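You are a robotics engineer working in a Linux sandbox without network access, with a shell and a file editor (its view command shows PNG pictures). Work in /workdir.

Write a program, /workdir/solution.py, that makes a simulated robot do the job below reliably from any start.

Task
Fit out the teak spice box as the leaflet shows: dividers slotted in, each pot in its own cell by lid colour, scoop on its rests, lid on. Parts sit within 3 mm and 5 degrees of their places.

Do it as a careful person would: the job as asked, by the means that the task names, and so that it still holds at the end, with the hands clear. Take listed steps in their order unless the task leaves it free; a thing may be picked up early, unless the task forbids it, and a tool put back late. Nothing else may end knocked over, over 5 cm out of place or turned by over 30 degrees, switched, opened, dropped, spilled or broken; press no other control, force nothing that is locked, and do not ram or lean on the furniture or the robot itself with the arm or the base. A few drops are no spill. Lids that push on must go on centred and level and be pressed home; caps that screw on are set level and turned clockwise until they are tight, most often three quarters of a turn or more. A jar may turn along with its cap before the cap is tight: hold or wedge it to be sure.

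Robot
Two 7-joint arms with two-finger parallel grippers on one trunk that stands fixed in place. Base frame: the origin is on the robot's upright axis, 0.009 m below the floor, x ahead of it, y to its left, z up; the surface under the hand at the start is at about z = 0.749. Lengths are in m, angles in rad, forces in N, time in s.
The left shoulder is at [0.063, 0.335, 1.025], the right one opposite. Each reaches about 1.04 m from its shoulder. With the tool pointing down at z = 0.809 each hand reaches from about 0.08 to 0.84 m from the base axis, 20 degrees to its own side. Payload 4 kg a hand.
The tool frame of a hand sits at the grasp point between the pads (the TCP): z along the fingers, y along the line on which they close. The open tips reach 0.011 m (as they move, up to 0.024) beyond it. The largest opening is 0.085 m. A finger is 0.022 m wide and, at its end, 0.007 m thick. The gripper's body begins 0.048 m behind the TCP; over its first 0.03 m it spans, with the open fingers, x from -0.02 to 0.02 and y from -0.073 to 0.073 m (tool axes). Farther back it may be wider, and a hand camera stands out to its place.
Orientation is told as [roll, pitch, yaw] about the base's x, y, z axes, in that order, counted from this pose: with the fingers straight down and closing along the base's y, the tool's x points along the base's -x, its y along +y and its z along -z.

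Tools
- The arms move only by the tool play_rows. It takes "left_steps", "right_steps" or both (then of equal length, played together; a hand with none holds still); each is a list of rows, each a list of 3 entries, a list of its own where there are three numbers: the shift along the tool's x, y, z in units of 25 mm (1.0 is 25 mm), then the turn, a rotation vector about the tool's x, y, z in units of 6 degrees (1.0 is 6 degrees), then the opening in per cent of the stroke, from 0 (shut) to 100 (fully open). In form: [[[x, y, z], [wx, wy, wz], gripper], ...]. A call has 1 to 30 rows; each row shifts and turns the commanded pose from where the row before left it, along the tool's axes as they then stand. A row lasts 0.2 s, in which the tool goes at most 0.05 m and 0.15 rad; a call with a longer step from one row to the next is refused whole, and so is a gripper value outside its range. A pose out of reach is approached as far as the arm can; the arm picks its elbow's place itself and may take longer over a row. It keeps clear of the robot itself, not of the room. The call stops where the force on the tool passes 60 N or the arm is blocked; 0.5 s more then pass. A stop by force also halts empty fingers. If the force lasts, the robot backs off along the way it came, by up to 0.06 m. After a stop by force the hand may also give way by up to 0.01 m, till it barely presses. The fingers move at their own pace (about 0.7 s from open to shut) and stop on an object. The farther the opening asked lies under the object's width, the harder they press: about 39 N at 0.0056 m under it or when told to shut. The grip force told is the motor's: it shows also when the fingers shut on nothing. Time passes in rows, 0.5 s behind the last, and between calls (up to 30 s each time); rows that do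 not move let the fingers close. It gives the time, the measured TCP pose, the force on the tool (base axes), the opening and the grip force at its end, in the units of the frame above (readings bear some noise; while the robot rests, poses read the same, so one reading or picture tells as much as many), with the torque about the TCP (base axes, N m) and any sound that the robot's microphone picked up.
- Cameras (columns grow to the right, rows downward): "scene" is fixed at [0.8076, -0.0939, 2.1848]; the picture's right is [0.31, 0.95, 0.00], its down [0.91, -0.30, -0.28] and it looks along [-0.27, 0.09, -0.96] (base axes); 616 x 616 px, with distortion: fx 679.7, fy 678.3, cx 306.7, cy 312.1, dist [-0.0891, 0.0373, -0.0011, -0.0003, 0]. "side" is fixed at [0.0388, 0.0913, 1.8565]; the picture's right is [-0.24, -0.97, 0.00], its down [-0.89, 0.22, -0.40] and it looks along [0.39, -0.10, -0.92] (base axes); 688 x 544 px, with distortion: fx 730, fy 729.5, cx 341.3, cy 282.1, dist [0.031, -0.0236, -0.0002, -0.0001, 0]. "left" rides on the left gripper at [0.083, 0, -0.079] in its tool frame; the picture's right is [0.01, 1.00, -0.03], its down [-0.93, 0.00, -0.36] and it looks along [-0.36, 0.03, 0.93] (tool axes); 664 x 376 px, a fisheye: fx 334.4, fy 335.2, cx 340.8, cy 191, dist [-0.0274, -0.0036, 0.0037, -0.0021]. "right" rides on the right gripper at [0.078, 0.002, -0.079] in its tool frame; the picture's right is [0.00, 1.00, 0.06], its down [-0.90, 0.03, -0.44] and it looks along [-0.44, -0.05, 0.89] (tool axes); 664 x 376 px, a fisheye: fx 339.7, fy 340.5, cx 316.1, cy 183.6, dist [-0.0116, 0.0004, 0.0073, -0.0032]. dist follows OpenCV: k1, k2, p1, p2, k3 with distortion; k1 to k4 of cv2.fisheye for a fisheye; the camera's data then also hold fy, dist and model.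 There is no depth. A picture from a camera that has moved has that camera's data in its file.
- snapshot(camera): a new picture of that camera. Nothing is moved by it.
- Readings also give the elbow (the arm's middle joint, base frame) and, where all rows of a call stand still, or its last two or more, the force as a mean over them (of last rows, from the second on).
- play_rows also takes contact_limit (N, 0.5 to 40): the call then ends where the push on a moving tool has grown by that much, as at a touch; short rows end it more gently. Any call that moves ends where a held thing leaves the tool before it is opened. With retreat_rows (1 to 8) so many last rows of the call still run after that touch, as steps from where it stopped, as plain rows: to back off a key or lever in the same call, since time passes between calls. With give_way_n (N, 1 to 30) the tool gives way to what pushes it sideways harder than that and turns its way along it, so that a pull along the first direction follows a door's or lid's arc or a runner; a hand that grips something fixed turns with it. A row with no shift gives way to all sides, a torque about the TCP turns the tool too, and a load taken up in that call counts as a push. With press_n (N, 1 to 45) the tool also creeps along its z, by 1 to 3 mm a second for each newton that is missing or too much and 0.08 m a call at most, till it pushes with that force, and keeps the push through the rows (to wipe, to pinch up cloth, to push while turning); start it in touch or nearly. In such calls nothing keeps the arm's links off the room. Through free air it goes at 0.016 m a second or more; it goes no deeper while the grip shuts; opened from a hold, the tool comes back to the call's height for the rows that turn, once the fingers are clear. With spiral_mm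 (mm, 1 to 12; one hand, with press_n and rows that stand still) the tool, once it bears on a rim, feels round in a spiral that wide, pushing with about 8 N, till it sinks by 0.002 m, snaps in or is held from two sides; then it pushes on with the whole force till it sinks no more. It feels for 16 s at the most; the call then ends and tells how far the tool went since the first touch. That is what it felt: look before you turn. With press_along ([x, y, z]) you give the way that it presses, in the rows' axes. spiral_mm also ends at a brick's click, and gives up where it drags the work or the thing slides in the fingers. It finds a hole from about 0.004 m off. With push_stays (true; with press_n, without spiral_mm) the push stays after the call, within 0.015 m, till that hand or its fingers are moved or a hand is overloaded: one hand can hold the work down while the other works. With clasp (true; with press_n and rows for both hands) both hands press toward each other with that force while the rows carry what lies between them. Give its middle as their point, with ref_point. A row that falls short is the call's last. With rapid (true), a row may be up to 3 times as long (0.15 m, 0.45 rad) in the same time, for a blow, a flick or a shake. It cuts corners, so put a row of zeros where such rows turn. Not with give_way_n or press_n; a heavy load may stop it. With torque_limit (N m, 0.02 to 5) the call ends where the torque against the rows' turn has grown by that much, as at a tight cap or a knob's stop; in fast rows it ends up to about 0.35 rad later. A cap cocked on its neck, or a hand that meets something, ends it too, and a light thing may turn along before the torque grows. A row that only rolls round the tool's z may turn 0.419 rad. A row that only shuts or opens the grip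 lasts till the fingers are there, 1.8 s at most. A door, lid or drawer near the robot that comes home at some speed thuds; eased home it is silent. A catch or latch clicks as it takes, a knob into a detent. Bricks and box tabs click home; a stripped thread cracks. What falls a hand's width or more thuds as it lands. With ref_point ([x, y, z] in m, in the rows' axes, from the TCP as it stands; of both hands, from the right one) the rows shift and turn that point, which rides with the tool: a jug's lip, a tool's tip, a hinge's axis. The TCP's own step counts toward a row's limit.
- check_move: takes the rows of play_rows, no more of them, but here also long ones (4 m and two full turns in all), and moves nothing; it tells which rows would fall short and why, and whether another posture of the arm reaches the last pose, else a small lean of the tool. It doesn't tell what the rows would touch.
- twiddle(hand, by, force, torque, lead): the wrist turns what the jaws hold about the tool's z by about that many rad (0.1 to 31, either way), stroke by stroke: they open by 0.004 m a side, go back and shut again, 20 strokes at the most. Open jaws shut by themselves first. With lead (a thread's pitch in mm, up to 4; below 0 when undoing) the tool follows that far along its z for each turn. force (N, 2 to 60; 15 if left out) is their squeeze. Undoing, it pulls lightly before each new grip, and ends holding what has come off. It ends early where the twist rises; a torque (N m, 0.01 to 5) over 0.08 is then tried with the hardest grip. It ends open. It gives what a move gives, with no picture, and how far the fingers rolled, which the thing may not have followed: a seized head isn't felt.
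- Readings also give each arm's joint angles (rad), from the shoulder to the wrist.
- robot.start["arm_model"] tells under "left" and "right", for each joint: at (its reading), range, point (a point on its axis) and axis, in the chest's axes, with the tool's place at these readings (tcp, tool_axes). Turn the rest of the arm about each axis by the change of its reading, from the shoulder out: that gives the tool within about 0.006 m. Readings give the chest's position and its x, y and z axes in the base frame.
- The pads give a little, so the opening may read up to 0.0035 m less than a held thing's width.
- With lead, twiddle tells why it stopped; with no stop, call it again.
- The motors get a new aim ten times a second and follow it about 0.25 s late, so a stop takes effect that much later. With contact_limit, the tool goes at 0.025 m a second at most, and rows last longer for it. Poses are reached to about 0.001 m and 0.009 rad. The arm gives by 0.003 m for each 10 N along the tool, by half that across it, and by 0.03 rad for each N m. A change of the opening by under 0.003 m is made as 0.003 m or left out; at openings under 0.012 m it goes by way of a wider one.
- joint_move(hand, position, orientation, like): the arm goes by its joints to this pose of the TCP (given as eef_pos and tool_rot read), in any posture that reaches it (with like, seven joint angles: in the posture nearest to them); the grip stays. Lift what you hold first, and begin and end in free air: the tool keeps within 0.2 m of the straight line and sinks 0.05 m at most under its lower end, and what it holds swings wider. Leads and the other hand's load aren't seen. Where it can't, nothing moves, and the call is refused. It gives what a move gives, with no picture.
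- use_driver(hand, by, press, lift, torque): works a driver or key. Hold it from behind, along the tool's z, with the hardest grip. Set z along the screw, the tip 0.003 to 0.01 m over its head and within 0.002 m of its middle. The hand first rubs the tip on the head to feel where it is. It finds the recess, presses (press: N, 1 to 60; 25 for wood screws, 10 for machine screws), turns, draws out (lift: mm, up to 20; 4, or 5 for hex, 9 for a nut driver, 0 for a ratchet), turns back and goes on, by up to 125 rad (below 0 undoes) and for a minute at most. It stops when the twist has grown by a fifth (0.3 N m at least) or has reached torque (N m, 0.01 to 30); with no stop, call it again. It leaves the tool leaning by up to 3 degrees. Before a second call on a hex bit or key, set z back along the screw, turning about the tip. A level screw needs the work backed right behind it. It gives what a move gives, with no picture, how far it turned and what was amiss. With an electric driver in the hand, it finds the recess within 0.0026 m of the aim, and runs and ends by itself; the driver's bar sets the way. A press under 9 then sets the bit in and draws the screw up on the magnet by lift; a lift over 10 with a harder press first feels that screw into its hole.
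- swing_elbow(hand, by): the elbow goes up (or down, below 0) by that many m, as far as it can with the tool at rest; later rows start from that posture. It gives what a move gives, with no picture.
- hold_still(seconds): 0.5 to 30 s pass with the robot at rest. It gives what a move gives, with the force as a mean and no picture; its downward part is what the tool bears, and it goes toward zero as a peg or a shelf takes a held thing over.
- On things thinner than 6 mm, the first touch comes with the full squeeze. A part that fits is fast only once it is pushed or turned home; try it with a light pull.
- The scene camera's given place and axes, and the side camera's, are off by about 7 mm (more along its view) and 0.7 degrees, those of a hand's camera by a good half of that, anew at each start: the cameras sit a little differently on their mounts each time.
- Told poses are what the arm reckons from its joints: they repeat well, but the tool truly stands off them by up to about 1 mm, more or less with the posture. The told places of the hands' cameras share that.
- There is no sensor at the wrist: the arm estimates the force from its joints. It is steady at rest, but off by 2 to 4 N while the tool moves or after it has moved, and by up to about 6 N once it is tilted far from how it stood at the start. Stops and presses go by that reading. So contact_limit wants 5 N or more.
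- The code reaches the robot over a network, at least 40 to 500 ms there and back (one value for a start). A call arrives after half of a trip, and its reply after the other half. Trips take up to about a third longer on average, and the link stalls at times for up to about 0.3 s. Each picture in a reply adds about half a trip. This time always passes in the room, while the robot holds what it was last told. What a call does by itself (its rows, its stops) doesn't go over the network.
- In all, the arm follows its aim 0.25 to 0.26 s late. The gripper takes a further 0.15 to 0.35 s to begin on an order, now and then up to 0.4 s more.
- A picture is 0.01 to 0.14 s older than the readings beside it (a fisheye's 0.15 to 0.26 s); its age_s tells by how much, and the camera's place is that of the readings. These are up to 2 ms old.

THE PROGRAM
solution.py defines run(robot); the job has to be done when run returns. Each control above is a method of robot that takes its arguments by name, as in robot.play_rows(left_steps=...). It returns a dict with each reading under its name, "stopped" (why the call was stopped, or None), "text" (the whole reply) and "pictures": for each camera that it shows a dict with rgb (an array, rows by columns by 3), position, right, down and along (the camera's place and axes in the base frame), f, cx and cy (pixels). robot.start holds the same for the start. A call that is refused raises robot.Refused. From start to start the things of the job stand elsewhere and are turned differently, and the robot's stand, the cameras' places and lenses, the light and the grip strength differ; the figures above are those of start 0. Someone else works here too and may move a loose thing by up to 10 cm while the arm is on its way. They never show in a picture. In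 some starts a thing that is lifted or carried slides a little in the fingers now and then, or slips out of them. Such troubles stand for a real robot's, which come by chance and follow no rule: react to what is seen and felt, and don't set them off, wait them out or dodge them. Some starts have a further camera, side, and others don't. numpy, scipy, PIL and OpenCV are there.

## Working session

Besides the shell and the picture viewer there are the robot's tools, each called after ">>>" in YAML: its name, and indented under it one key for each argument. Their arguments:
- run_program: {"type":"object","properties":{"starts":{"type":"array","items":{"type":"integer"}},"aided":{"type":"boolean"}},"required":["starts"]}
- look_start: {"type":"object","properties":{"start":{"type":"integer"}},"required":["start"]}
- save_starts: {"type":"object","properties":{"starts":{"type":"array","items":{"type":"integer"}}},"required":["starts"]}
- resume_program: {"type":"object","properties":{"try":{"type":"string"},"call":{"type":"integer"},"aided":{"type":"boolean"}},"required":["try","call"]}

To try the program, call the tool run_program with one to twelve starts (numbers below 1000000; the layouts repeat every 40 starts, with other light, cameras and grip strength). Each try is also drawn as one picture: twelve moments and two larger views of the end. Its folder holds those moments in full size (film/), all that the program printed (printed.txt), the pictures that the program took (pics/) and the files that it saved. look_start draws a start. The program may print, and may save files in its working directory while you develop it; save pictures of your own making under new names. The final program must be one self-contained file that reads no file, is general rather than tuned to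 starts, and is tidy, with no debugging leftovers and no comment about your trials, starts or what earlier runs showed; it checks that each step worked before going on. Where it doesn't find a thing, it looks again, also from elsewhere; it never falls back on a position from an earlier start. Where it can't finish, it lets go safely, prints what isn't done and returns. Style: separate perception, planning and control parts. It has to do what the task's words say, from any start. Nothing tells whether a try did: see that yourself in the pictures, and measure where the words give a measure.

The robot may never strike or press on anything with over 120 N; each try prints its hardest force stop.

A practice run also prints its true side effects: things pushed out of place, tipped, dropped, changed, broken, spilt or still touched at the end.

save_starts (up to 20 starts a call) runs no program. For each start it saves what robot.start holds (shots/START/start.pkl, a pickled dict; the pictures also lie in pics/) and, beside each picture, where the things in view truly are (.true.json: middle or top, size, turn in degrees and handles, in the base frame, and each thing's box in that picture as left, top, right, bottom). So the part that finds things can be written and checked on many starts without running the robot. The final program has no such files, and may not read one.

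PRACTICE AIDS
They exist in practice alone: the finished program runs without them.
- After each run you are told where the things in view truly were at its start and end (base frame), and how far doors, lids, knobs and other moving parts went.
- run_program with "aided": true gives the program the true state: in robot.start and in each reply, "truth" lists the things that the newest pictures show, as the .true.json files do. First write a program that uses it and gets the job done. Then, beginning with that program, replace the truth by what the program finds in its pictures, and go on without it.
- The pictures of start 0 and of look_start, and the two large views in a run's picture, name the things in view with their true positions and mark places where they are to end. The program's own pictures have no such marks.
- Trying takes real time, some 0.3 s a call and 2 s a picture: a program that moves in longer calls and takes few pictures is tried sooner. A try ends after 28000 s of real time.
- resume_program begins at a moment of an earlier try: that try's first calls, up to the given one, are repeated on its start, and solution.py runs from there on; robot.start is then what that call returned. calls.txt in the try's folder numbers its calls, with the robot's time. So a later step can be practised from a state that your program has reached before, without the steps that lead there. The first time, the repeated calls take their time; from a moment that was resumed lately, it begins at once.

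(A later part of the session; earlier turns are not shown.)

>>> run_program:
  starts: [0,1,2,3,4,5,26,39]
  aided: true

```text
start 0: the program ran to its end; ended at 634 s after 257 calls; force stops 0; side effects: none; picture: runs/009_start0/film.png
truly, at the start (base frame, m): teak spice box middle [0.531, -0.031, 0.769], turned -95.0 degrees; short divider middle [0.251, -0.312, 0.77], turned 85.0 degrees; short divider middle [0.285, -0.315, 0.77], turned 85.0 degrees; short divider middle [0.319, -0.317, 0.77], turned 85.0 degrees; long divider middle [0.321, 0.327, 0.77], turned 82.0 degrees; long divider middle [0.354, 0.322, 0.77], turned 82.0 degrees; turmeric pot middle [0.446, 0.342, 0.785], turned 122.0 degrees; pepper pot middle [0.647, 0.415, 0.785], turned -149.0 degrees; chilli pot middle [0.619, 0.188, 0.785], turned -31.0 degrees; salt pot middle [0.622, 0.31, 0.785], turned 18.0 degrees; cardamom pot middle [0.503, 0.2, 0.785], turned 91.0 degrees; urad dal pot middle [0.603, 0.25, 0.785], turned -117.0 degrees; cloves pot middle [0.556, 0.318, 0.785], turned -110.0 degrees; toor dal pot middle [0.453, 0.28, 0.785], turned 22.0 degrees; cumin pot middle [0.546, 0.416, 0.785], turned 54.0 degrees; hing pot middle [0.471, 0.433, 0.785], turned -11.0 degrees
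truly, at the end (base frame, m): teak spice box middle [0.531, -0.031, 0.769], turned -95.0 degrees; short divider middle [0.546, -0.033, 0.772], turned 176.0 degrees; short divider middle [0.541, -0.088, 0.772], turned -5.0 degrees; short divider middle [0.55, 0.024, 0.772], turned -4.0 degrees; long divider middle [0.335, 0.324, 0.765], turned 82.0 degrees; long divider middle [0.574, -0.035, 0.772], turned -95.0 degrees; turmeric pot middle [0.446, 0.342, 0.785], turned 122.0 degrees; pepper pot middle [0.647, 0.415, 0.785], turned -149.0 degrees; chilli pot middle [0.619, 0.188, 0.785], turned -31.0 degrees; salt pot middle [0.622, 0.31, 0.785], turned 18.0 degrees; cardamom pot middle [0.503, 0.2, 0.785], turned 91.0 degrees; urad dal pot middle [0.603, 0.25, 0.785], turned -117.0 degrees; cloves pot middle [0.556, 0.318, 0.785], turned -110.0 degrees; toor dal pot middle [0.453, 0.28, 0.785], turned 22.0 degrees; cumin pot middle [0.546, 0.416, 0.785], turned 54.0 degrees; hing pot middle [0.471, 0.433, 0.785], turned -11.0 degrees
[196] front long divider: it does not go in
[218] front long divider: there is no way to take it
[230] front long divider: there is no way to take it
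[242] front long divider: there is no way to take it
[254] the front long divider could not be fitted
[257] not done: front long divider, blue pot, red pot, black pot, yellow pot, orange pot, purple pot, white pot, green pot, grey pot, teal pot, pink pot, brown pot, scoop, lid
[257] real 630 cpu 71 elbow (0.4271, 205)

start 1: the program ran to its end; ended at 1054 s after 427 calls; force stops 0; side effects: none; picture: runs/009_start1/film.png
truly, at the start (base frame, m): teak spice box middle [0.672, -0.076, 0.772], turned -91.0 degrees; short divider middle [0.441, -0.419, 0.773], turned 91.0 degrees; short divider middle [0.478, -0.418, 0.773], turned 91.0 degrees; short divider middle [0.515, -0.417, 0.773], turned 91.0 degrees; long divider middle [0.473, 0.239, 0.773], turned 90.0 degrees; long divider middle [0.51, 0.239, 0.773], turned 90.0 degrees; turmeric pot middle [0.616, 0.295, 0.79], turned 164.0 degrees; pepper pot middle [0.616, 0.376, 0.79], turned -90.0 degrees; chilli pot middle [0.7, 0.373, 0.79], turned -101.0 degrees; salt pot middle [0.716, 0.187, 0.79], turned 141.0 degrees; cardamom pot middle [0.789, 0.271, 0.79], turned 151.0 degrees; urad dal pot middle [0.61, 0.121, 0.79], turned -169.0 degrees; cloves pot middle [0.695, 0.107, 0.79], turned -27.0 degrees; toor dal pot middle [0.772, 0.346, 0.79], turned -33.0 degrees; cumin pot middle [0.624, 0.204, 0.79], turned 107.0 degrees; hing pot middle [0.785, 0.2, 0.79], turned -61.0 degrees
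truly, at the end (base frame, m): teak spice box middle [0.672, -0.076, 0.772], turned -91.0 degrees; short divider middle [0.687, -0.138, 0.775], turned 179.0 degrees; short divider middle [0.688, -0.076, 0.775], turned 179.0 degrees; short divider middle [0.69, -0.015, 0.775], turned 179.0 degrees; long divider middle [0.72, -0.077, 0.775], turned 89.0 degrees; long divider middle [0.657, -0.075, 0.775], turned -91.0 degrees; turmeric pot middle [0.616, 0.295, 0.79], turned 164.0 degrees; pepper pot middle [0.615, 0.375, 0.79], turned -87.0 degrees; chilli pot middle [0.749, -0.109, 0.792], turned -146.0 degrees; salt pot middle [0.749, -0.172, 0.792], turned 127.0 degrees; cardamom pot middle [0.789, 0.271, 0.79], turned 151.0 degrees; urad dal pot middle [0.61, 0.121, 0.79], turned -169.0 degrees; cloves pot middle [0.695, 0.107, 0.79], turned -27.0 degrees; toor dal pot middle [0.772, 0.346, 0.79], turned -33.0 degrees; cumin pot middle [0.624, 0.204, 0.79], turned 107.0 degrees; hing pot middle [0.785, 0.2, 0.79], turned -61.0 degrees
[190] blue pot: it does not sit in its place
[222] red pot: it does not sit in its place
[262] black pot: it does not go in
[307] black pot: it does not go in
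[355] black pot: it does not go in
[403] black pot: it does not go in
[424] the black pot could not be fitted
[427] not done: black pot, yellow pot, orange pot, purple pot, white pot, green pot, grey pot, teal pot, pink pot, brown pot, scoop, lid
[427] real 1025 cpu 33 elbow (0.34, 273)

start 2: the program ran to its end; ended at 917 s after 454 calls; force stops 0; side effects: pressed on wall rack with the arm or base; picture: runs/009_start2/film.png
truly, at the start (base frame, m): teak spice box middle [0.456, -0.001, 0.768], turned -93.0 degrees; short divider middle [0.238, -0.314, 0.769], turned 88.0 degrees; short divider middle [0.28, -0.3, 0.769], turned 94.0 degrees; short divider middle [0.313, -0.317, 0.769], turned -92.0 degrees; long divider middle [0.272, 0.313, 0.769], turned 87.0 degrees; long divider middle [0.309, 0.311, 0.769], turned 87.0 degrees; turmeric pot middle [0.593, 0.175, 0.786], turned 101.0 degrees; pepper pot middle [0.497, 0.426, 0.786], turned -123.0 degrees; chilli pot middle [0.511, 0.286, 0.786], turned -109.0 degrees; salt pot middle [0.409, 0.255, 0.786], turned 145.0 degrees; cardamom pot middle [0.574, 0.266, 0.786], turned -91.0 degrees; urad dal pot middle [0.499, 0.17, 0.786], turned 110.0 degrees; cloves pot middle [0.499, 0.351, 0.786], turned -127.0 degrees; toor dal pot middle [0.576, 0.354, 0.786], turned -156.0 degrees; cumin pot middle [0.587, 0.422, 0.786], turned -93.0 degrees; hing pot middle [0.427, 0.479, 0.782], turned 32.0 degrees
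truly, at the end (base frame, m): teak spice box middle [0.456, -0.001, 0.768], turned -93.0 degrees; short divider middle [0.473, -0.002, 0.771], turned 177.0 degrees; short divider middle [0.469, -0.063, 0.771], turned -3.0 degrees; short divider middle [0.475, 0.061, 0.771], turned 177.0 degrees; long divider middle [0.272, 0.313, 0.769], turned 87.0 degrees; long divider middle [0.31, 0.311, 0.776], turned 87.0 degrees; turmeric pot middle [0.594, 0.175, 0.786], turned 101.0 degrees; pepper pot middle [0.497, 0.426, 0.786], turned -123.0 degrees; chilli pot middle [0.511, 0.286, 0.786], turned -109.0 degrees; salt pot middle [0.41, 0.255, 0.786], turned 145.0 degrees; cardamom pot middle [0.574, 0.266, 0.786], turned -91.0 degrees; urad dal pot middle [0.499, 0.17, 0.786], turned 110.0 degrees; cloves pot middle [0.499, 0.351, 0.786], turned -127.0 degrees; toor dal pot middle [0.577, 0.355, 0.786], turned -156.0 degrees; cumin pot middle [0.587, 0.422, 0.786], turned -93.0 degrees; hing pot middle [0.427, 0.479, 0.782], turned 32.0 degrees
[177] back long divider: it does not go in
[259] back long divider: it does not go in
[341] back long divider: it does not go in
[423] back long divider: it does not go in
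[450] the back long divider could not be fitted
[454] not done: back long divider, front long divider, blue pot, red pot, black pot, yellow pot, orange pot, purple pot, white pot, green pot, grey pot, teal pot, pink pot, brown pot, scoop, lid
[454] real 932 cpu 63 elbow (0.5439, 350)

start 3: the program ran to its end; ended at 571 s after 323 calls; force stops 0; side effects: none; picture: runs/009_start3/film.png
truly, at the start (base frame, m): teak spice box middle [0.469, -0.025, 0.761], turned -94.0 degrees; short divider middle [0.29, -0.314, 0.762], turned 87.0 degrees; short divider middle [0.323, -0.315, 0.762], turned 87.0 degrees; short divider middle [0.354, -0.304, 0.762], turned 82.0 degrees; long divider middle [0.301, 0.284, 0.762], turned 88.0 degrees; long divider middle [0.348, 0.281, 0.762], turned 85.0 degrees; turmeric pot middle [0.449, 0.307, 0.777], turned -94.0 degrees; pepper pot middle [0.515, 0.179, 0.777], turned 160.0 degrees; chilli pot middle [0.512, 0.24, 0.777], turned 68.0 degrees; salt pot middle [0.58, 0.231, 0.777], turned -103.0 degrees; cardamom pot middle [0.509, 0.3, 0.777], turned -75.0 degrees; urad dal pot middle [0.593, 0.17, 0.777], turned 133.0 degrees; cloves pot middle [0.452, 0.157, 0.777], turned 155.0 degrees; toor dal pot middle [0.528, 0.377, 0.777], turned 23.0 degrees; cumin pot middle [0.595, 0.367, 0.777], turned 40.0 degrees; hing pot middle [0.591, 0.3, 0.777], turned -74.0 degrees
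truly, at the end (base frame, m): teak spice box middle [0.469, -0.025, 0.761], turned -94.0 degrees; short divider middle [0.483, -0.026, 0.764], turned -4.0 degrees; short divider middle [0.48, -0.081, 0.764], turned -4.0 degrees; short divider middle [0.487, 0.03, 0.764], turned -4.0 degrees; long divider middle [0.26, 0.287, 0.743], turned 84.0 degrees; long divider middle [0.511, -0.028, 0.764], turned 86.0 degrees; turmeric pot middle [0.449, 0.307, 0.777], turned -94.0 degrees; pepper pot middle [0.516, 0.179, 0.777], turned 160.0 degrees; chilli pot middle [0.513, 0.24, 0.777], turned 68.0 degrees; salt pot middle [0.58, 0.231, 0.777], turned -103.0 degrees; cardamom pot middle [0.51, 0.3, 0.777], turned -75.0 degrees; urad dal pot middle [0.593, 0.17, 0.777], turned 133.0 degrees; cloves pot middle [0.453, 0.157, 0.777], turned 155.0 degrees; toor dal pot middle [0.529, 0.377, 0.777], turned 23.0 degrees; cumin pot middle [0.595, 0.367, 0.777], turned 40.0 degrees; hing pot middle [0.592, 0.301, 0.777], turned -74.0 degrees
[203] front long divider: it does not go in
[275] front long divider: it does not go in
[296] front long divider: there is no way to take it
[308] front long divider: there is no way to take it
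[322] the front long divider could not be fitted
[323] not done: front long divider, blue pot, red pot, black pot, yellow pot, orange pot, purple pot, white pot, green pot, grey pot, teal pot, pink pot, brown pot, scoop, lid
[323] real 650 cpu 56 elbow (0.3631, 46)

start 4: the program ran to its end; ended at 1045 s after 448 calls; force stops 0; side effects: none; picture: runs/009_start4/film.png
truly, at the start (base frame, m): teak spice box middle [0.659, -0.007, 0.752], turned -82.0 degrees; short divider middle [0.502, -0.328, 0.753], turned 95.0 degrees; short divider middle [0.547, -0.321, 0.753], turned 95.0 degrees; short divider middle [0.573, -0.322, 0.753], turned 95.0 degrees; long divider middle [0.483, 0.305, 0.753], turned 91.0 degrees; long divider middle [0.522, 0.319, 0.753], turned 82.0 degrees; turmeric pot middle [0.705, 0.291, 0.769], turned -146.0 degrees; pepper pot middle [0.613, 0.351, 0.769], turned 53.0 degrees; chilli pot middle [0.695, 0.352, 0.769], turned -43.0 degrees; salt pot middle [0.624, 0.197, 0.769], turned -54.0 degrees; cardamom pot middle [0.78, 0.343, 0.769], turned 156.0 degrees; urad dal pot middle [0.622, 0.275, 0.769], turned -7.0 degrees; cloves pot middle [0.687, 0.428, 0.769], turned 77.0 degrees; toor dal pot middle [0.777, 0.278, 0.769], turned -89.0 degrees; cumin pot middle [0.696, 0.198, 0.769], turned 49.0 degrees; hing pot middle [0.79, 0.202, 0.769], turned -26.0 degrees
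truly, at the end (base frame, m): teak spice box middle [0.659, -0.007, 0.752], turned -82.0 degrees; short divider middle [0.683, -0.064, 0.755], turned -172.0 degrees; short divider middle [0.674, -0.005, 0.755], turned -172.0 degrees; short divider middle [0.666, 0.053, 0.755], turned -172.0 degrees; long divider middle [0.645, -0.009, 0.755], turned 98.0 degrees; long divider middle [0.704, -0.002, 0.755], turned -82.0 degrees; turmeric pot middle [0.72, 0.09, 0.771], turned -131.0 degrees; pepper pot middle [0.729, 0.031, 0.771], turned 33.0 degrees; chilli pot middle [0.737, -0.026, 0.771], turned -65.0 degrees; salt pot middle [0.745, -0.085, 0.771], turned -76.0 degrees; cardamom pot middle [0.662, 0.082, 0.771], turned 136.0 degrees; urad dal pot middle [0.671, 0.024, 0.771], turned -14.0 degrees; cloves pot middle [0.679, -0.034, 0.771], turned 41.0 degrees; toor dal pot middle [0.687, -0.094, 0.771], turned -126.0 degrees; cumin pot middle [0.605, 0.075, 0.771], turned 26.0 degrees; hing pot middle [0.613, 0.015, 0.771], turned -48.0 degrees
[219] yellow pot: it is no longer where it was
[396] scoop: there is no way to take it
[409] scoop: there is no way to take it
[421] scoop: there is no way to take it
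[433] scoop: there is no way to take it
[445] the scoop could not be fitted
[448] not done: scoop, lid
[448] real 978 cpu 43 elbow (0.3332, 326)

start 5: the program ran to its end; ended at 917 s after 451 calls; force stops 0; side effects: none; picture: runs/009_start5/film.png
truly, at the start (base frame, m): teak spice box middle [0.648, 0.016, 0.771], turned -84.0 degrees; short divider middle [0.516, -0.322, 0.772], turned 100.0 degrees; short divider middle [0.552, -0.316, 0.772], turned 100.0 degrees; short divider middle [0.588, -0.31, 0.772], turned 100.0 degrees; long divider middle [0.436, 0.314, 0.772], turned 94.0 degrees; long divider middle [0.472, 0.316, 0.772], turned 94.0 degrees; turmeric pot middle [0.734, 0.279, 0.788], turned 152.0 degrees; pepper pot middle [0.649, 0.352, 0.788], turned 91.0 degrees; chilli pot middle [0.719, 0.46, 0.788], turned -57.0 degrees; salt pot middle [0.712, 0.376, 0.788], turned -110.0 degrees; cardamom pot middle [0.655, 0.429, 0.788], turned -44.0 degrees; urad dal pot middle [0.573, 0.297, 0.788], turned -20.0 degrees; cloves pot middle [0.667, 0.29, 0.788], turned -96.0 degrees; toor dal pot middle [0.655, 0.217, 0.788], turned 153.0 degrees; cumin pot middle [0.757, 0.21, 0.788], turned -164.0 degrees; hing pot middle [0.588, 0.461, 0.788], turned -1.0 degrees
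truly, at the end (base frame, m): teak spice box middle [0.648, 0.016, 0.771], turned -84.0 degrees; short divider middle [0.663, 0.018, 0.774], turned -173.0 degrees; short divider middle [0.67, -0.041, 0.774], turned -174.0 degrees; short divider middle [0.657, 0.078, 0.774], turned -174.0 degrees; long divider middle [0.634, 0.015, 0.774], turned 96.0 degrees; long divider middle [0.693, 0.022, 0.774], turned -84.0 degrees; turmeric pot middle [0.713, 0.113, 0.79], turned 144.0 degrees; pepper pot middle [0.719, 0.054, 0.79], turned 69.0 degrees; chilli pot middle [0.726, -0.004, 0.79], turned -95.0 degrees; salt pot middle [0.734, -0.066, 0.79], turned -133.0 degrees; cardamom pot middle [0.654, 0.107, 0.79], turned -82.0 degrees; urad dal pot middle [0.661, 0.046, 0.79], turned -44.0 degrees; cloves pot middle [0.667, -0.013, 0.79], turned -57.0 degrees; toor dal pot middle [0.673, -0.072, 0.79], turned 57.0 degrees; cumin pot middle [0.595, 0.101, 0.79], turned -171.0 degrees; hing pot middle [0.602, 0.041, 0.79], turned -39.0 degrees
[223] yellow pot: it is no longer where it was
[399] scoop: there is no way to take it
[414] scoop: there is no way to take it
[426] scoop: there is no way to take it
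[438] scoop: there is no way to take it
[450] the scoop could not be fitted
[451] not done: scoop, lid
[451] real 881 cpu 36 elbow (0.3389, 48)

start 26: the program ran to its end; ended at 716 s after 271 calls; force stops 0; side effects: none; picture: runs/009_start26/film.png
truly, at the start (base frame, m): teak spice box middle [0.718, -0.062, 0.755], turned -77.0 degrees; short divider middle [0.486, -0.367, 0.756], turned 85.0 degrees; short divider middle [0.508, -0.375, 0.756], turned 84.0 degrees; short divider middle [0.54, -0.378, 0.756], turned 84.0 degrees; long divider middle [0.543, 0.241, 0.756], turned 89.0 degrees; long divider middle [0.575, 0.24, 0.756], turned 89.0 degrees; turmeric pot middle [0.75, 0.331, 0.771], turned -16.0 degrees; pepper pot middle [0.681, 0.21, 0.771], turned -50.0 degrees; chilli pot middle [0.685, 0.27, 0.771], turned -55.0 degrees; salt pot middle [0.668, 0.142, 0.771], turned 26.0 degrees; cardamom pot middle [0.818, 0.198, 0.771], turned -173.0 degrees; urad dal pot middle [0.755, 0.142, 0.771], turned 81.0 degrees; cloves pot middle [0.679, 0.33, 0.771], turned -73.0 degrees; toor dal pot middle [0.826, 0.323, 0.771], turned 83.0 degrees; cumin pot middle [0.742, 0.261, 0.771], turned 140.0 degrees; hing pot middle [0.813, 0.14, 0.771], turned -144.0 degrees
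truly, at the end (base frame, m): teak spice box middle [0.735, -0.202, 0.755], turned -105.0 degrees; short divider middle [0.735, -0.257, 0.758], turned -15.0 degrees; short divider middle [0.749, -0.205, 0.758], turned -15.0 degrees; short divider middle [0.763, -0.154, 0.758], turned 165.0 degrees; long divider middle [0.5, 0.32, 0.752], turned 105.0 degrees; long divider middle [0.577, 0.156, 0.746], turned 108.0 degrees; turmeric pot middle [0.691, 0.351, 0.771], turned -2.0 degrees; pepper pot middle [0.865, -0.163, 0.79], turned 174.0 degrees; chilli pot middle [0.699, 0.254, 0.771], turned -4.0 degrees; salt pot middle [0.742, -0.043, 0.759], turned 116.0 degrees; cardamom pot middle [0.788, 0.238, 0.771], turned -159.0 degrees; urad dal pot middle [0.864, 0.037, 0.758], turned -59.0 degrees; cloves pot middle [0.622, 0.333, 0.771], turned -60.0 degrees; toor dal pot middle [0.766, 0.36, 0.771], turned 97.0 degrees; cumin pot middle [0.728, 0.288, 0.771], turned 179.0 degrees; hing pot middle [0.797, 0.18, 0.771], turned -130.0 degrees
[130] back long divider: the part or the box is not seen as expected
[199] back long divider: it does not go in
[235] back long divider: the part or the box is not seen as expected
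[256] back long divider: there is no way to take it
[268] the back long divider could not be fitted
[271] not done: back long divider, front long divider, blue pot, red pot, black pot, yellow pot, orange pot, purple pot, white pot, green pot, grey pot, teal pot, pink pot, brown pot, scoop, lid
[271] real 783 cpu 75 elbow (0.352, 140)

start 39: the program ran to its end; ended at 399 s after 151 calls; force stops 0; side effects: none; picture: runs/009_start39/film.png
truly, at the start (base frame, m): teak spice box middle [0.582, -0.121, 0.767], turned -93.0 degrees; short divider middle [0.329, -0.427, 0.768], turned 87.0 degrees; short divider middle [0.366, -0.429, 0.768], turned -81.0 degrees; short divider middle [0.403, -0.431, 0.768], turned 87.0 degrees; long divider middle [0.406, 0.235, 0.768], turned 88.0 degrees; long divider middle [0.437, 0.22, 0.768], turned 85.0 degrees; turmeric pot middle [0.542, 0.171, 0.785], turned -90.0 degrees; pepper pot middle [0.626, 0.175, 0.785], turned 70.0 degrees; chilli pot middle [0.607, 0.08, 0.785], turned -44.0 degrees; salt pot middle [0.553, 0.241, 0.785], turned -34.0 degrees; cardamom pot middle [0.725, 0.323, 0.785], turned -138.0 degrees; urad dal pot middle [0.717, 0.16, 0.785], turned 137.0 degrees; cloves pot middle [0.646, 0.334, 0.785], turned -119.0 degrees; toor dal pot middle [0.692, 0.063, 0.785], turned 148.0 degrees; cumin pot middle [0.646, 0.25, 0.785], turned -42.0 degrees; hing pot middle [0.546, 0.105, 0.785], turned 15.0 degrees
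truly, at the end (base frame, m): teak spice box middle [0.582, -0.121, 0.767], turned -93.0 degrees; short divider middle [0.593, -0.182, 0.77], turned 176.0 degrees; short divider middle [0.344, -0.436, 0.763], turned -93.0 degrees; short divider middle [0.597, -0.122, 0.77], turned 176.0 degrees; long divider middle [0.406, 0.235, 0.768], turned 88.0 degrees; long divider middle [0.437, 0.22, 0.768], turned 85.0 degrees; turmeric pot middle [0.542, 0.171, 0.785], turned -90.0 degrees; pepper pot middle [0.626, 0.175, 0.785], turned 70.0 degrees; chilli pot middle [0.607, 0.08, 0.785], turned -44.0 degrees; salt pot middle [0.553, 0.241, 0.785], turned -34.0 degrees; cardamom pot middle [0.725, 0.323, 0.785], turned -138.0 degrees; urad dal pot middle [0.717, 0.16, 0.785], turned 137.0 degrees; cloves pot middle [0.646, 0.334, 0.785], turned -119.0 degrees; toor dal pot middle [0.692, 0.063, 0.785], turned 148.0 degrees; cumin pot middle [0.646, 0.25, 0.785], turned -42.0 degrees; hing pot middle [0.546, 0.105, 0.785], turned 15.0 degrees
[64] right short divider: it is not between the fingers
[117] left short divider: there is no way to take it
[126] left short divider: there is no way to take it
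[134] left short divider: there is no way to take it
[142] left short divider: there is no way to take it
[150] the left short divider could not be fitted
[151] not done: left short divider, back long divider, front long divider, blue pot, red pot, black pot, yellow pot, orange pot, purple pot, white pot, green pot, grey pot, teal pot, pink pot, brown pot, scoop, lid
[151] real 403 cpu 46 elbow (0.3128, 48)
```

```bash
cd /workdir && ls && wc -l src/*.py && cat mk.sh && cat src/a_geometry.py src/b_shapes.py
```

```text
__pycache__
ba.py
base.py
cal0.pkl
dev.py
devtail.py
dump.py
ed.py
ex1.py
ex2.py
ex3.py
geo.py
kin.py
leaf0.pkl
lib.py
m1.py
m2.py
m3.py
meas.py
mk.sh
mont.py
pics
refine.py
rp.py
runs
shots
solution.py
src
start0
t1.py
t2.py
t3.py
t4.py
t5.py
t6.py
t7.py
t8.py
v
  146 src/a_geometry.py
  195 src/b_shapes.py
   66 src/c_view.py
  196 src/d_fit.py
  181 src/e_scene.py
  115 src/f_reach.py
  149 src/g_plan.py
   85 src/h_hand.py
  335 src/i_job.py
 1468 total
#!/bin/sh
cd /workdir; cat src/*.py devtail.py > solution.py
[ -n "$1" ] && echo "$1" >> solution.py
python -m py_compile solution.py && wc -l solution.py
import itertools
import math
from dataclasses import dataclass, field, replace

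import cv2
import numpy as np
from scipy.ndimage import gaussian_filter1d
from scipy.optimize import linear_sum_assignment
from scipy.spatial.transform import Rotation

MM = 0.001
DEG = math.pi / 180
EX, EY, EZ = np.eye(3)


# ======================================================================================
# Geometry: poses are 4 x 4 matrices
# ======================================================================================

def pose(position=(0, 0, 0), axes=np.eye(3)):
    out = np.eye(4)
    out[:3, :3], out[:3, 3] = axes, position
    return out


def rotation(vector):
    return cv2.Rodrigues(np.array(vector, float))[0]


def rotation_vector(matrix):
    return Rotation.from_matrix(matrix[:3, :3]).as_rotvec()


def turned(vector):
    return pose(axes=rotation(vector))


def inverse(frame):
    return np.linalg.inv(frame)


def carry(frame, points):
    return np.asarray(points, float) @ frame[:3, :3].T + frame[:3, 3]


def nudged(frame, change):
    """The frame shifted by change[:3] and turned about its origin by change[3:6], in outer axes."""
    return pose(frame[:3, 3] + change[:3], rotation(change[3:6]) @ frame[:3, :3])


def difference(frame, origin):
    """The change that nudges origin to frame."""
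    return np.r_[frame[:3, 3] - origin[:3, 3], rotation_vector(frame[:3, :3] @ origin[:3, :3].T)]


def separation(first, second):
    change = difference(first, second)
    return length(change[:3]), length(change[3:])


def raised(frame, height):
    return pose(height * EZ) @ frame


def at_height(frame, height):
    return raised(frame, height - frame[2, 3])


def length(vectors):
    return np.linalg.norm(vectors, axis=-1)


def unit(vectors):
    return vectors / (length(vectors)[..., None] + 1e-12)


def heading(vector):
    return math.atan2(vector[1], vector[0])


def lean(frame):
    return math.acos(np.clip(frame[2, 2], -1, 1))


def swing(source, target):
    """The shortest turn from one direction to another, as a rotation vector."""
    axis = np.cross(source, target)
    return unit(axis) * math.atan2(length(axis), np.dot(source, target))


class Solids:
    """Boxes and cylinders (round about their own z), each given as (pose, half sizes, round)."""

    def __init__(self, items=()):
        self.items = list(items)
        self.frames = np.array([item[0] for item in self.items]).reshape(-1, 4, 4)
        self.half = np.array([item[1] for item in self.items]).reshape(-1, 1, 3)
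        self.round = np.array([item[2] for item in self.items], bool).reshape(-1, 1)

    def __add__(self, other):
        return Solids(self.items + other.items)

    def placed(self, frame, scale=1.0):
        return Solids((frame @ pose(own[:3, 3] * scale, own[:3, :3]), half * scale, is_round)
                      for own, half, is_round in self.items)

    def near(self, point, radius):
        gaps = length(self.frames[:, :3, 3] - point) - length(self.half[:, 0])
        return Solids(itertools.compress(self.items, gaps < radius))

    def skin(self):
        """Points on the solids' surfaces."""
        found = []
        for frame, half, is_round in self.items:
            counts = np.clip(np.ceil(half / (2.5 * MM)), 2, 7).astype(int)
            grid = np.stack(np.meshgrid(*[np.linspace(-1, 1, count) for count in counts]), -1).reshape(-1, 3)
            grid = grid[np.abs(grid).max(1) == 1]
            if is_round:
                grid[:, :2] = unit(grid[:, :2]) * np.abs(grid[:, :2]).max(1, keepdims=True)
            found.append(carry(frame, grid * half))
        return np.vstack(found)

    def _local(self, points):
        return (np.reshape(points, (1, -1, 3)) - self.frames[:, None, :3, 3]) @ self.frames[:, :3, :3]

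    def distance(self, points):
        """From each point to the nearest solid; below zero inside one."""
        local = self._local(points)
        excess = np.abs(local) - self.half
        excess[..., 0] = np.where(self.round, length(local[..., :2]) - self.half[..., 0], excess[..., 0])
        excess[..., 1] = np.where(self.round, -1.0, excess[..., 1])
        return (length(np.maximum(excess, 0)) + np.minimum(excess.max(-1), 0)).min(0, initial=1.0)

    def hide(self, eye, points, margin):
        """Which points the solids, grown by the margin, hide from the eye."""
        start, half = self._local(eye), self.half + margin
        way = self._local(points) - start + 1e-12
        enter = (-np.sign(way) * half - start) / way
        leave = (np.sign(way) * half - start) / way
        square = (way[..., :2] ** 2).sum(-1)
        middle = -(way * start)[..., :2].sum(-1) / square
        spread = middle ** 2 - ((start[..., :2] ** 2).sum(-1) - half[..., 0] ** 2) / square
        spread = np.where(self.round, np.sqrt(np.maximum(spread, 0)), np.inf)
        enter = np.maximum(np.maximum(enter.max(-1), middle - spread), 0)
        leave = np.minimum(np.minimum(leave.min(-1), middle + spread), 1)
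        return (enter < leave).any(0)


# ======================================================================================
# Shapes of the parts (mm at scale 1; x away from the robot, y to its left, z up)
# ======================================================================================

PITCH = 62.0                    # from cell to cell
GRID_X = 16.45                  # middle of the cells
FLOOR, LEDGE, RIM = 10.9, 32.1, 43.0
TROUGH_X, SCOOP_AXIS_Z = -96.4, 44.7
POT_HEIGHT, POT_RADIUS, CAP_FOOT, CAP_RADIUS = 63.0, 26.0, 44.6, 20.1
DIVIDER_HEIGHT, DIVIDER_HALF = 30.0, 2.65
HANDLE_RADIUS, BOWL_RADIUS = 6.3, 11.0
LID_HEIGHT, KNOB_TOP, KNOB_RADIUS = 48.0, 73.5, 12.0
MAT = 7.8 * MM                  # thickness of the mats on which the parts wait
SIGNS = (1, -1)
ALONG_Y = turned(-90 * DEG * EX)


@dataclass(eq=False)
class Shape:
    kind: str
    solids: Solids
    edges: np.ndarray           # rows of (middle, half extent) of short pieces of edge
    core: np.ndarray            # a line of such pieces through its inside
    barrels: list = field(default_factory=list)     # (pose, radius, from, to, pieces) of round sides

    def edges_from(self, eye):
        """The edges, with the outlines that the round sides show to this eye."""
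        found = [self.edges]
        for frame, radius, low, high, pieces in self.barrels:
            local = carry(inverse(frame), eye) / MM
            spread = math.acos(min(1.0, radius / (length(local[:2]) + 1e-9)))
            for sign in SIGNS if spread > 0.5 else ():
                foot = rotation((heading(local) + sign * spread) * EZ)[:, 0] * radius
                found.append(line(carry(frame, foot + low * EZ), carry(frame, foot + high * EZ), pieces))
        return np.vstack(found)


def block(xs, ys, zs):
    low, high = np.array([xs, ys, zs], float).T * MM
    return pose((low + high) / 2), np.abs(high - low) / 2, False


def drum(radius, low, high, frame=np.eye(4)):
    return frame @ pose((low + high) / 2 * MM * EZ), np.array([radius, radius, (high - low) / 2]) * MM, True


def line(start, end, pieces):
    start, span = np.multiply(start, MM), np.subtract(end, start) * MM
    shares = (np.arange(pieces)[:, None] + 0.5) / pieces
    return np.c_[start + span * shares, np.tile(0.35 * span / pieces, (pieces, 1))]


def ring(radius, height, pieces):
    angles = np.arange(pieces) * 2 * math.pi / pieces
    spokes = np.c_[np.cos(angles), np.sin(angles), 0 * angles] * radius
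    return np.c_[spokes + height * EZ, np.cross(EZ, spokes) * 0.09] * MM


def rectangle(half_x, half_y, height, pieces):
    corners = [(half_x, half_y), (-half_x, half_y), (-half_x, -half_y), (half_x, -half_y)]
    return np.vstack([line((*corners[i - 1], height), (*corners[i], height), pieces) for i in range(4)])


def box_shape():
    side, back, wall, trough, front, groove = 121.35, 106.8, -73.9, -82.6, -110.2, 3.25
    solids = [block((-125.3, 125.3), (-140, 140), (0, FLOOR)), block((trough, wall), (-side, side), (0, RIM))]
    edges = [rectangle(125.3, 139.9, LEDGE, 8), rectangle(125.3, 139.9, 2.9, 8), rectangle(117.3, 131.9, LEDGE, 6)]
    for sign, inner in zip(SIGNS, (back, front)):
        solids += [block((inner, sign * 116), (-130.5, 130.5), (0, RIM)),
                   block((-116, 116), (sign * side, sign * 130.5), (0, RIM)),
                   block((inner, sign * 125.3), (-140, 140), (0, LEDGE)),
                   block((-125.3, 125.3), (sign * side, sign * 140), (0, LEDGE)),
                   block((front, trough), (sign * 26.7, sign * 33.3), (0, 40))]
        edges += [line((x, sign * 40, RIM), (x, sign * 118, RIM), 4) for x in (front, trough)]
        edges += [line((front, sign * side, RIM), (trough, sign * side, RIM), 2)]
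        for z in (RIM, FLOOR):
            edges += [line((x - 25, sign * side, z), (x + 25, sign * side, z), 3)
                      for x in GRID_X + PITCH * np.arange(-1, 2)]
            edges += [line((x, y - 25, z), (x, y + 25, z), 3)
                      for x in (back, wall) for y in sign * PITCH * np.array([0.5, 1.5])]
        lips = [(x, y + sign * groove) for x in (back, wall) for y in (-PITCH, 0, PITCH)]
        lips += [(GRID_X + x + sign * groove, y) for x in (-PITCH / 2, PITCH / 2) for y in (-side, side)]
        edges += [line((*lip, FLOOR + 4), (*lip, RIM - 5), 2) for lip in lips]
        edges += [line((x - 2.5, sign * y, 45.2), (x + 2.5, sign * y, 45.2), 1)
                  for x in (front + 3, trough - 3) for y in (26.7, 33.3)]
    return Shape("box", Solids(solids), np.vstack(edges), line((0, -130, 5), (0, 130, 5), 9))


def divider_shape(kind, half, notches, notched_edge):
    face, edges = DIVIDER_HALF, []
    for z in (0, DIVIDER_HEIGHT):
        cuts = sorted([-half, half] + [y + 4.5 * sign for y in notches for sign in SIGNS if z == notched_edge])
        edges += [line((x, start, z), (x, end, z), round((end - start) / 14))
                  for x in (-face, face) for start, end in zip(cuts[::2], cuts[1::2])]
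        edges += [line((-face, y, z), (face, y, z), 2 if abs(y) == half else 1) for y in cuts]
    for x, sign in itertools.product((-face, face), SIGNS):
        edges.append(line((x, sign * half, 3), (x, sign * half, DIVIDER_HEIGHT), 2))
        edges += [line((x, y + sign * 3.2, 15), (x, y + sign * 3.2, 3 + 0.8 * notched_edge), 1) for y in notches]
    solids = Solids([block((-face, face), (-half, half), (0, DIVIDER_HEIGHT))])
    return Shape(kind, solids, np.vstack(edges), line((0, -half, 15), (0, half, 15), 20))


def pot_shape():
    edges = [ring(19.5, POT_HEIGHT, 32), ring(CAP_RADIUS, CAP_FOOT, 24), ring(25.2, 3, 24)]
    solids = Solids([drum(CAP_RADIUS, 36, POT_HEIGHT), drum(25.3, 2.5, 36)])
    barrels = [(pose(), CAP_RADIUS, CAP_FOOT, POT_HEIGHT, 2), (pose(), 25.5, 4, 34, 3)]
    return Shape("pot", solids, np.vstack(edges), line((0, 0, 0), (0, 0, POT_HEIGHT), 7), barrels)


def scoop_shape():
    edges = [line((-3.5, 65.3, 1), (3.5, 65.3, 1), 2), line((-4, -65.3, -9.5), (4, -65.3, -9.5), 1)]
    edges += [line((sign * 7, -39.5, 0), (sign * 10.3, -44, 0), 1) for sign in SIGNS]
    solids = Solids([drum(HANDLE_RADIUS, -45, 62, ALONG_Y), drum(BOWL_RADIUS, -58, -46, ALONG_Y)])
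    barrels = [(ALONG_Y, HANDLE_RADIUS, -36, 60, 9), (ALONG_Y, BOWL_RADIUS, -63, -46, 3)]
    return Shape("scoop", solids, np.vstack(edges), line((0, -65, 0), (0, 65, 0), 9), barrels)


def lid_shape():
    edges = [rectangle(x, y, z, 11) for x, y in ((126.0, 141.0), (118.95, 133.8)) for z in (0, LID_HEIGHT)]
    solids = [block((-119, 119), (-12.7, 12.7), (45, 47.8)), drum(KNOB_RADIUS, 52, KNOB_TOP)]
    for sign in SIGNS:
        edges.append(line((-118, sign * 12.7, 47.8), (118, sign * 12.7, 47.8), 14))
        solids += [block((sign * 118.95, sign * 126), (-141, 141), (0, LID_HEIGHT)),
                   block((-126, 126), (sign * 133.8, sign * 141), (0, LID_HEIGHT))]
    return Shape("lid", Solids(solids), np.vstack(edges), line((-126, 0, 46), (126, 0, 46), 9))


def leaflet_shape():
    """The sheet, with x upward on it, and the outline of its drawing of the filled box."""
    sheet = [(0, 211, 0), (0, -211, 0), (300.5, -211, 0), (300.5, 211, 0)]
    drawing = [(158.8, -21.8, 0), (151.5, -86.1, 0), (98.2, -78.7, 0), (105.8, -14.4, 0)]
    edges = [line(corners[i - 1], corners[i], pieces) for corners, pieces in ((sheet, 12), (drawing, 4))
             for i in range(4)]
    solids = Solids([block((0, 300), (-211, 211), (-30, -1))])
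    return Shape("leaflet", solids, np.vstack(edges), line((0, 0, 0), (300, 0, 0), 5))


BOX, POT, SCOOP, LID, LEAFLET = box_shape(), pot_shape(), scoop_shape(), lid_shape(), leaflet_shape()
SHORT = divider_shape("short divider", 93.6, (-PITCH / 2, PITCH / 2), DIVIDER_HEIGHT)
LONG = divider_shape("long divider", 124.6, (-PITCH, 0, PITCH), 0)
KIT = {LID: 1, POT: 12, LONG: 2, SHORT: 3, SCOOP: 1}

LID_COLOURS = {"black": (68, 66, 66), "blue": (68, 108, 185), "brown": (132, 90, 64), "green": (65, 135, 68),
               "grey": (165, 163, 163), "orange": (235, 128, 42), "pink": (232, 158, 175), "purple": (120, 78, 152),
               "red": (205, 52, 48), "teal": (52, 145, 145), "white": (240, 238, 238), "yellow": (240, 210, 45)}


@dataclass(eq=False)
class Thing:
    shape: Shape
    frame: np.ndarray
    scale: float
    colour: np.ndarray = None
    label: str = ""

    @property
    def middle(self):
        return self.core().mean(0)

    def core(self):
        return carry(self.frame, self.shape.core[:, :3] * self.scale)

    def solids(self):
        return self.shape.solids.placed(self.frame, self.scale)

    def points(self, local_mm):
        return carry(self.frame, np.multiply(local_mm, MM * self.scale))


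def solids_of(things):
    return Solids(item for thing in things for item in thing.solids().items)


STROKE = 0.085
FINGERS_DOWN = np.diag([-1.0, 1.0, -1.0])


def tip_reach(opening):
    """How far the finger tips stand beyond the TCP; they swing on links."""
    return math.sqrt(0.0575 ** 2 - (opening / 2 - 0.0057) ** 2) - 0.033


def finger_solids(opening):
    inner, tip, solids = opening / 2 / MM, tip_reach(opening) / MM, []
    for sign in SIGNS:
        solids += [block((-11, 11), (sign * inner, sign * (inner + 7)), (tip - 38, tip)),
                   block((-9, 9), (sign * inner, sign * (inner + 12.5)), (tip - 38, tip - 10)),
                   block((-17, 17), (sign * inner, sign * (inner + 32)), (-48, tip - 38))]
    return Solids(solids)


WRIST_SOLIDS = Solids([block((-20, 20), (-73, 73), (-78, -48)), drum(45, -330, -78),
                       block((40, 105), (-25, 25), (-115, -65))])
```

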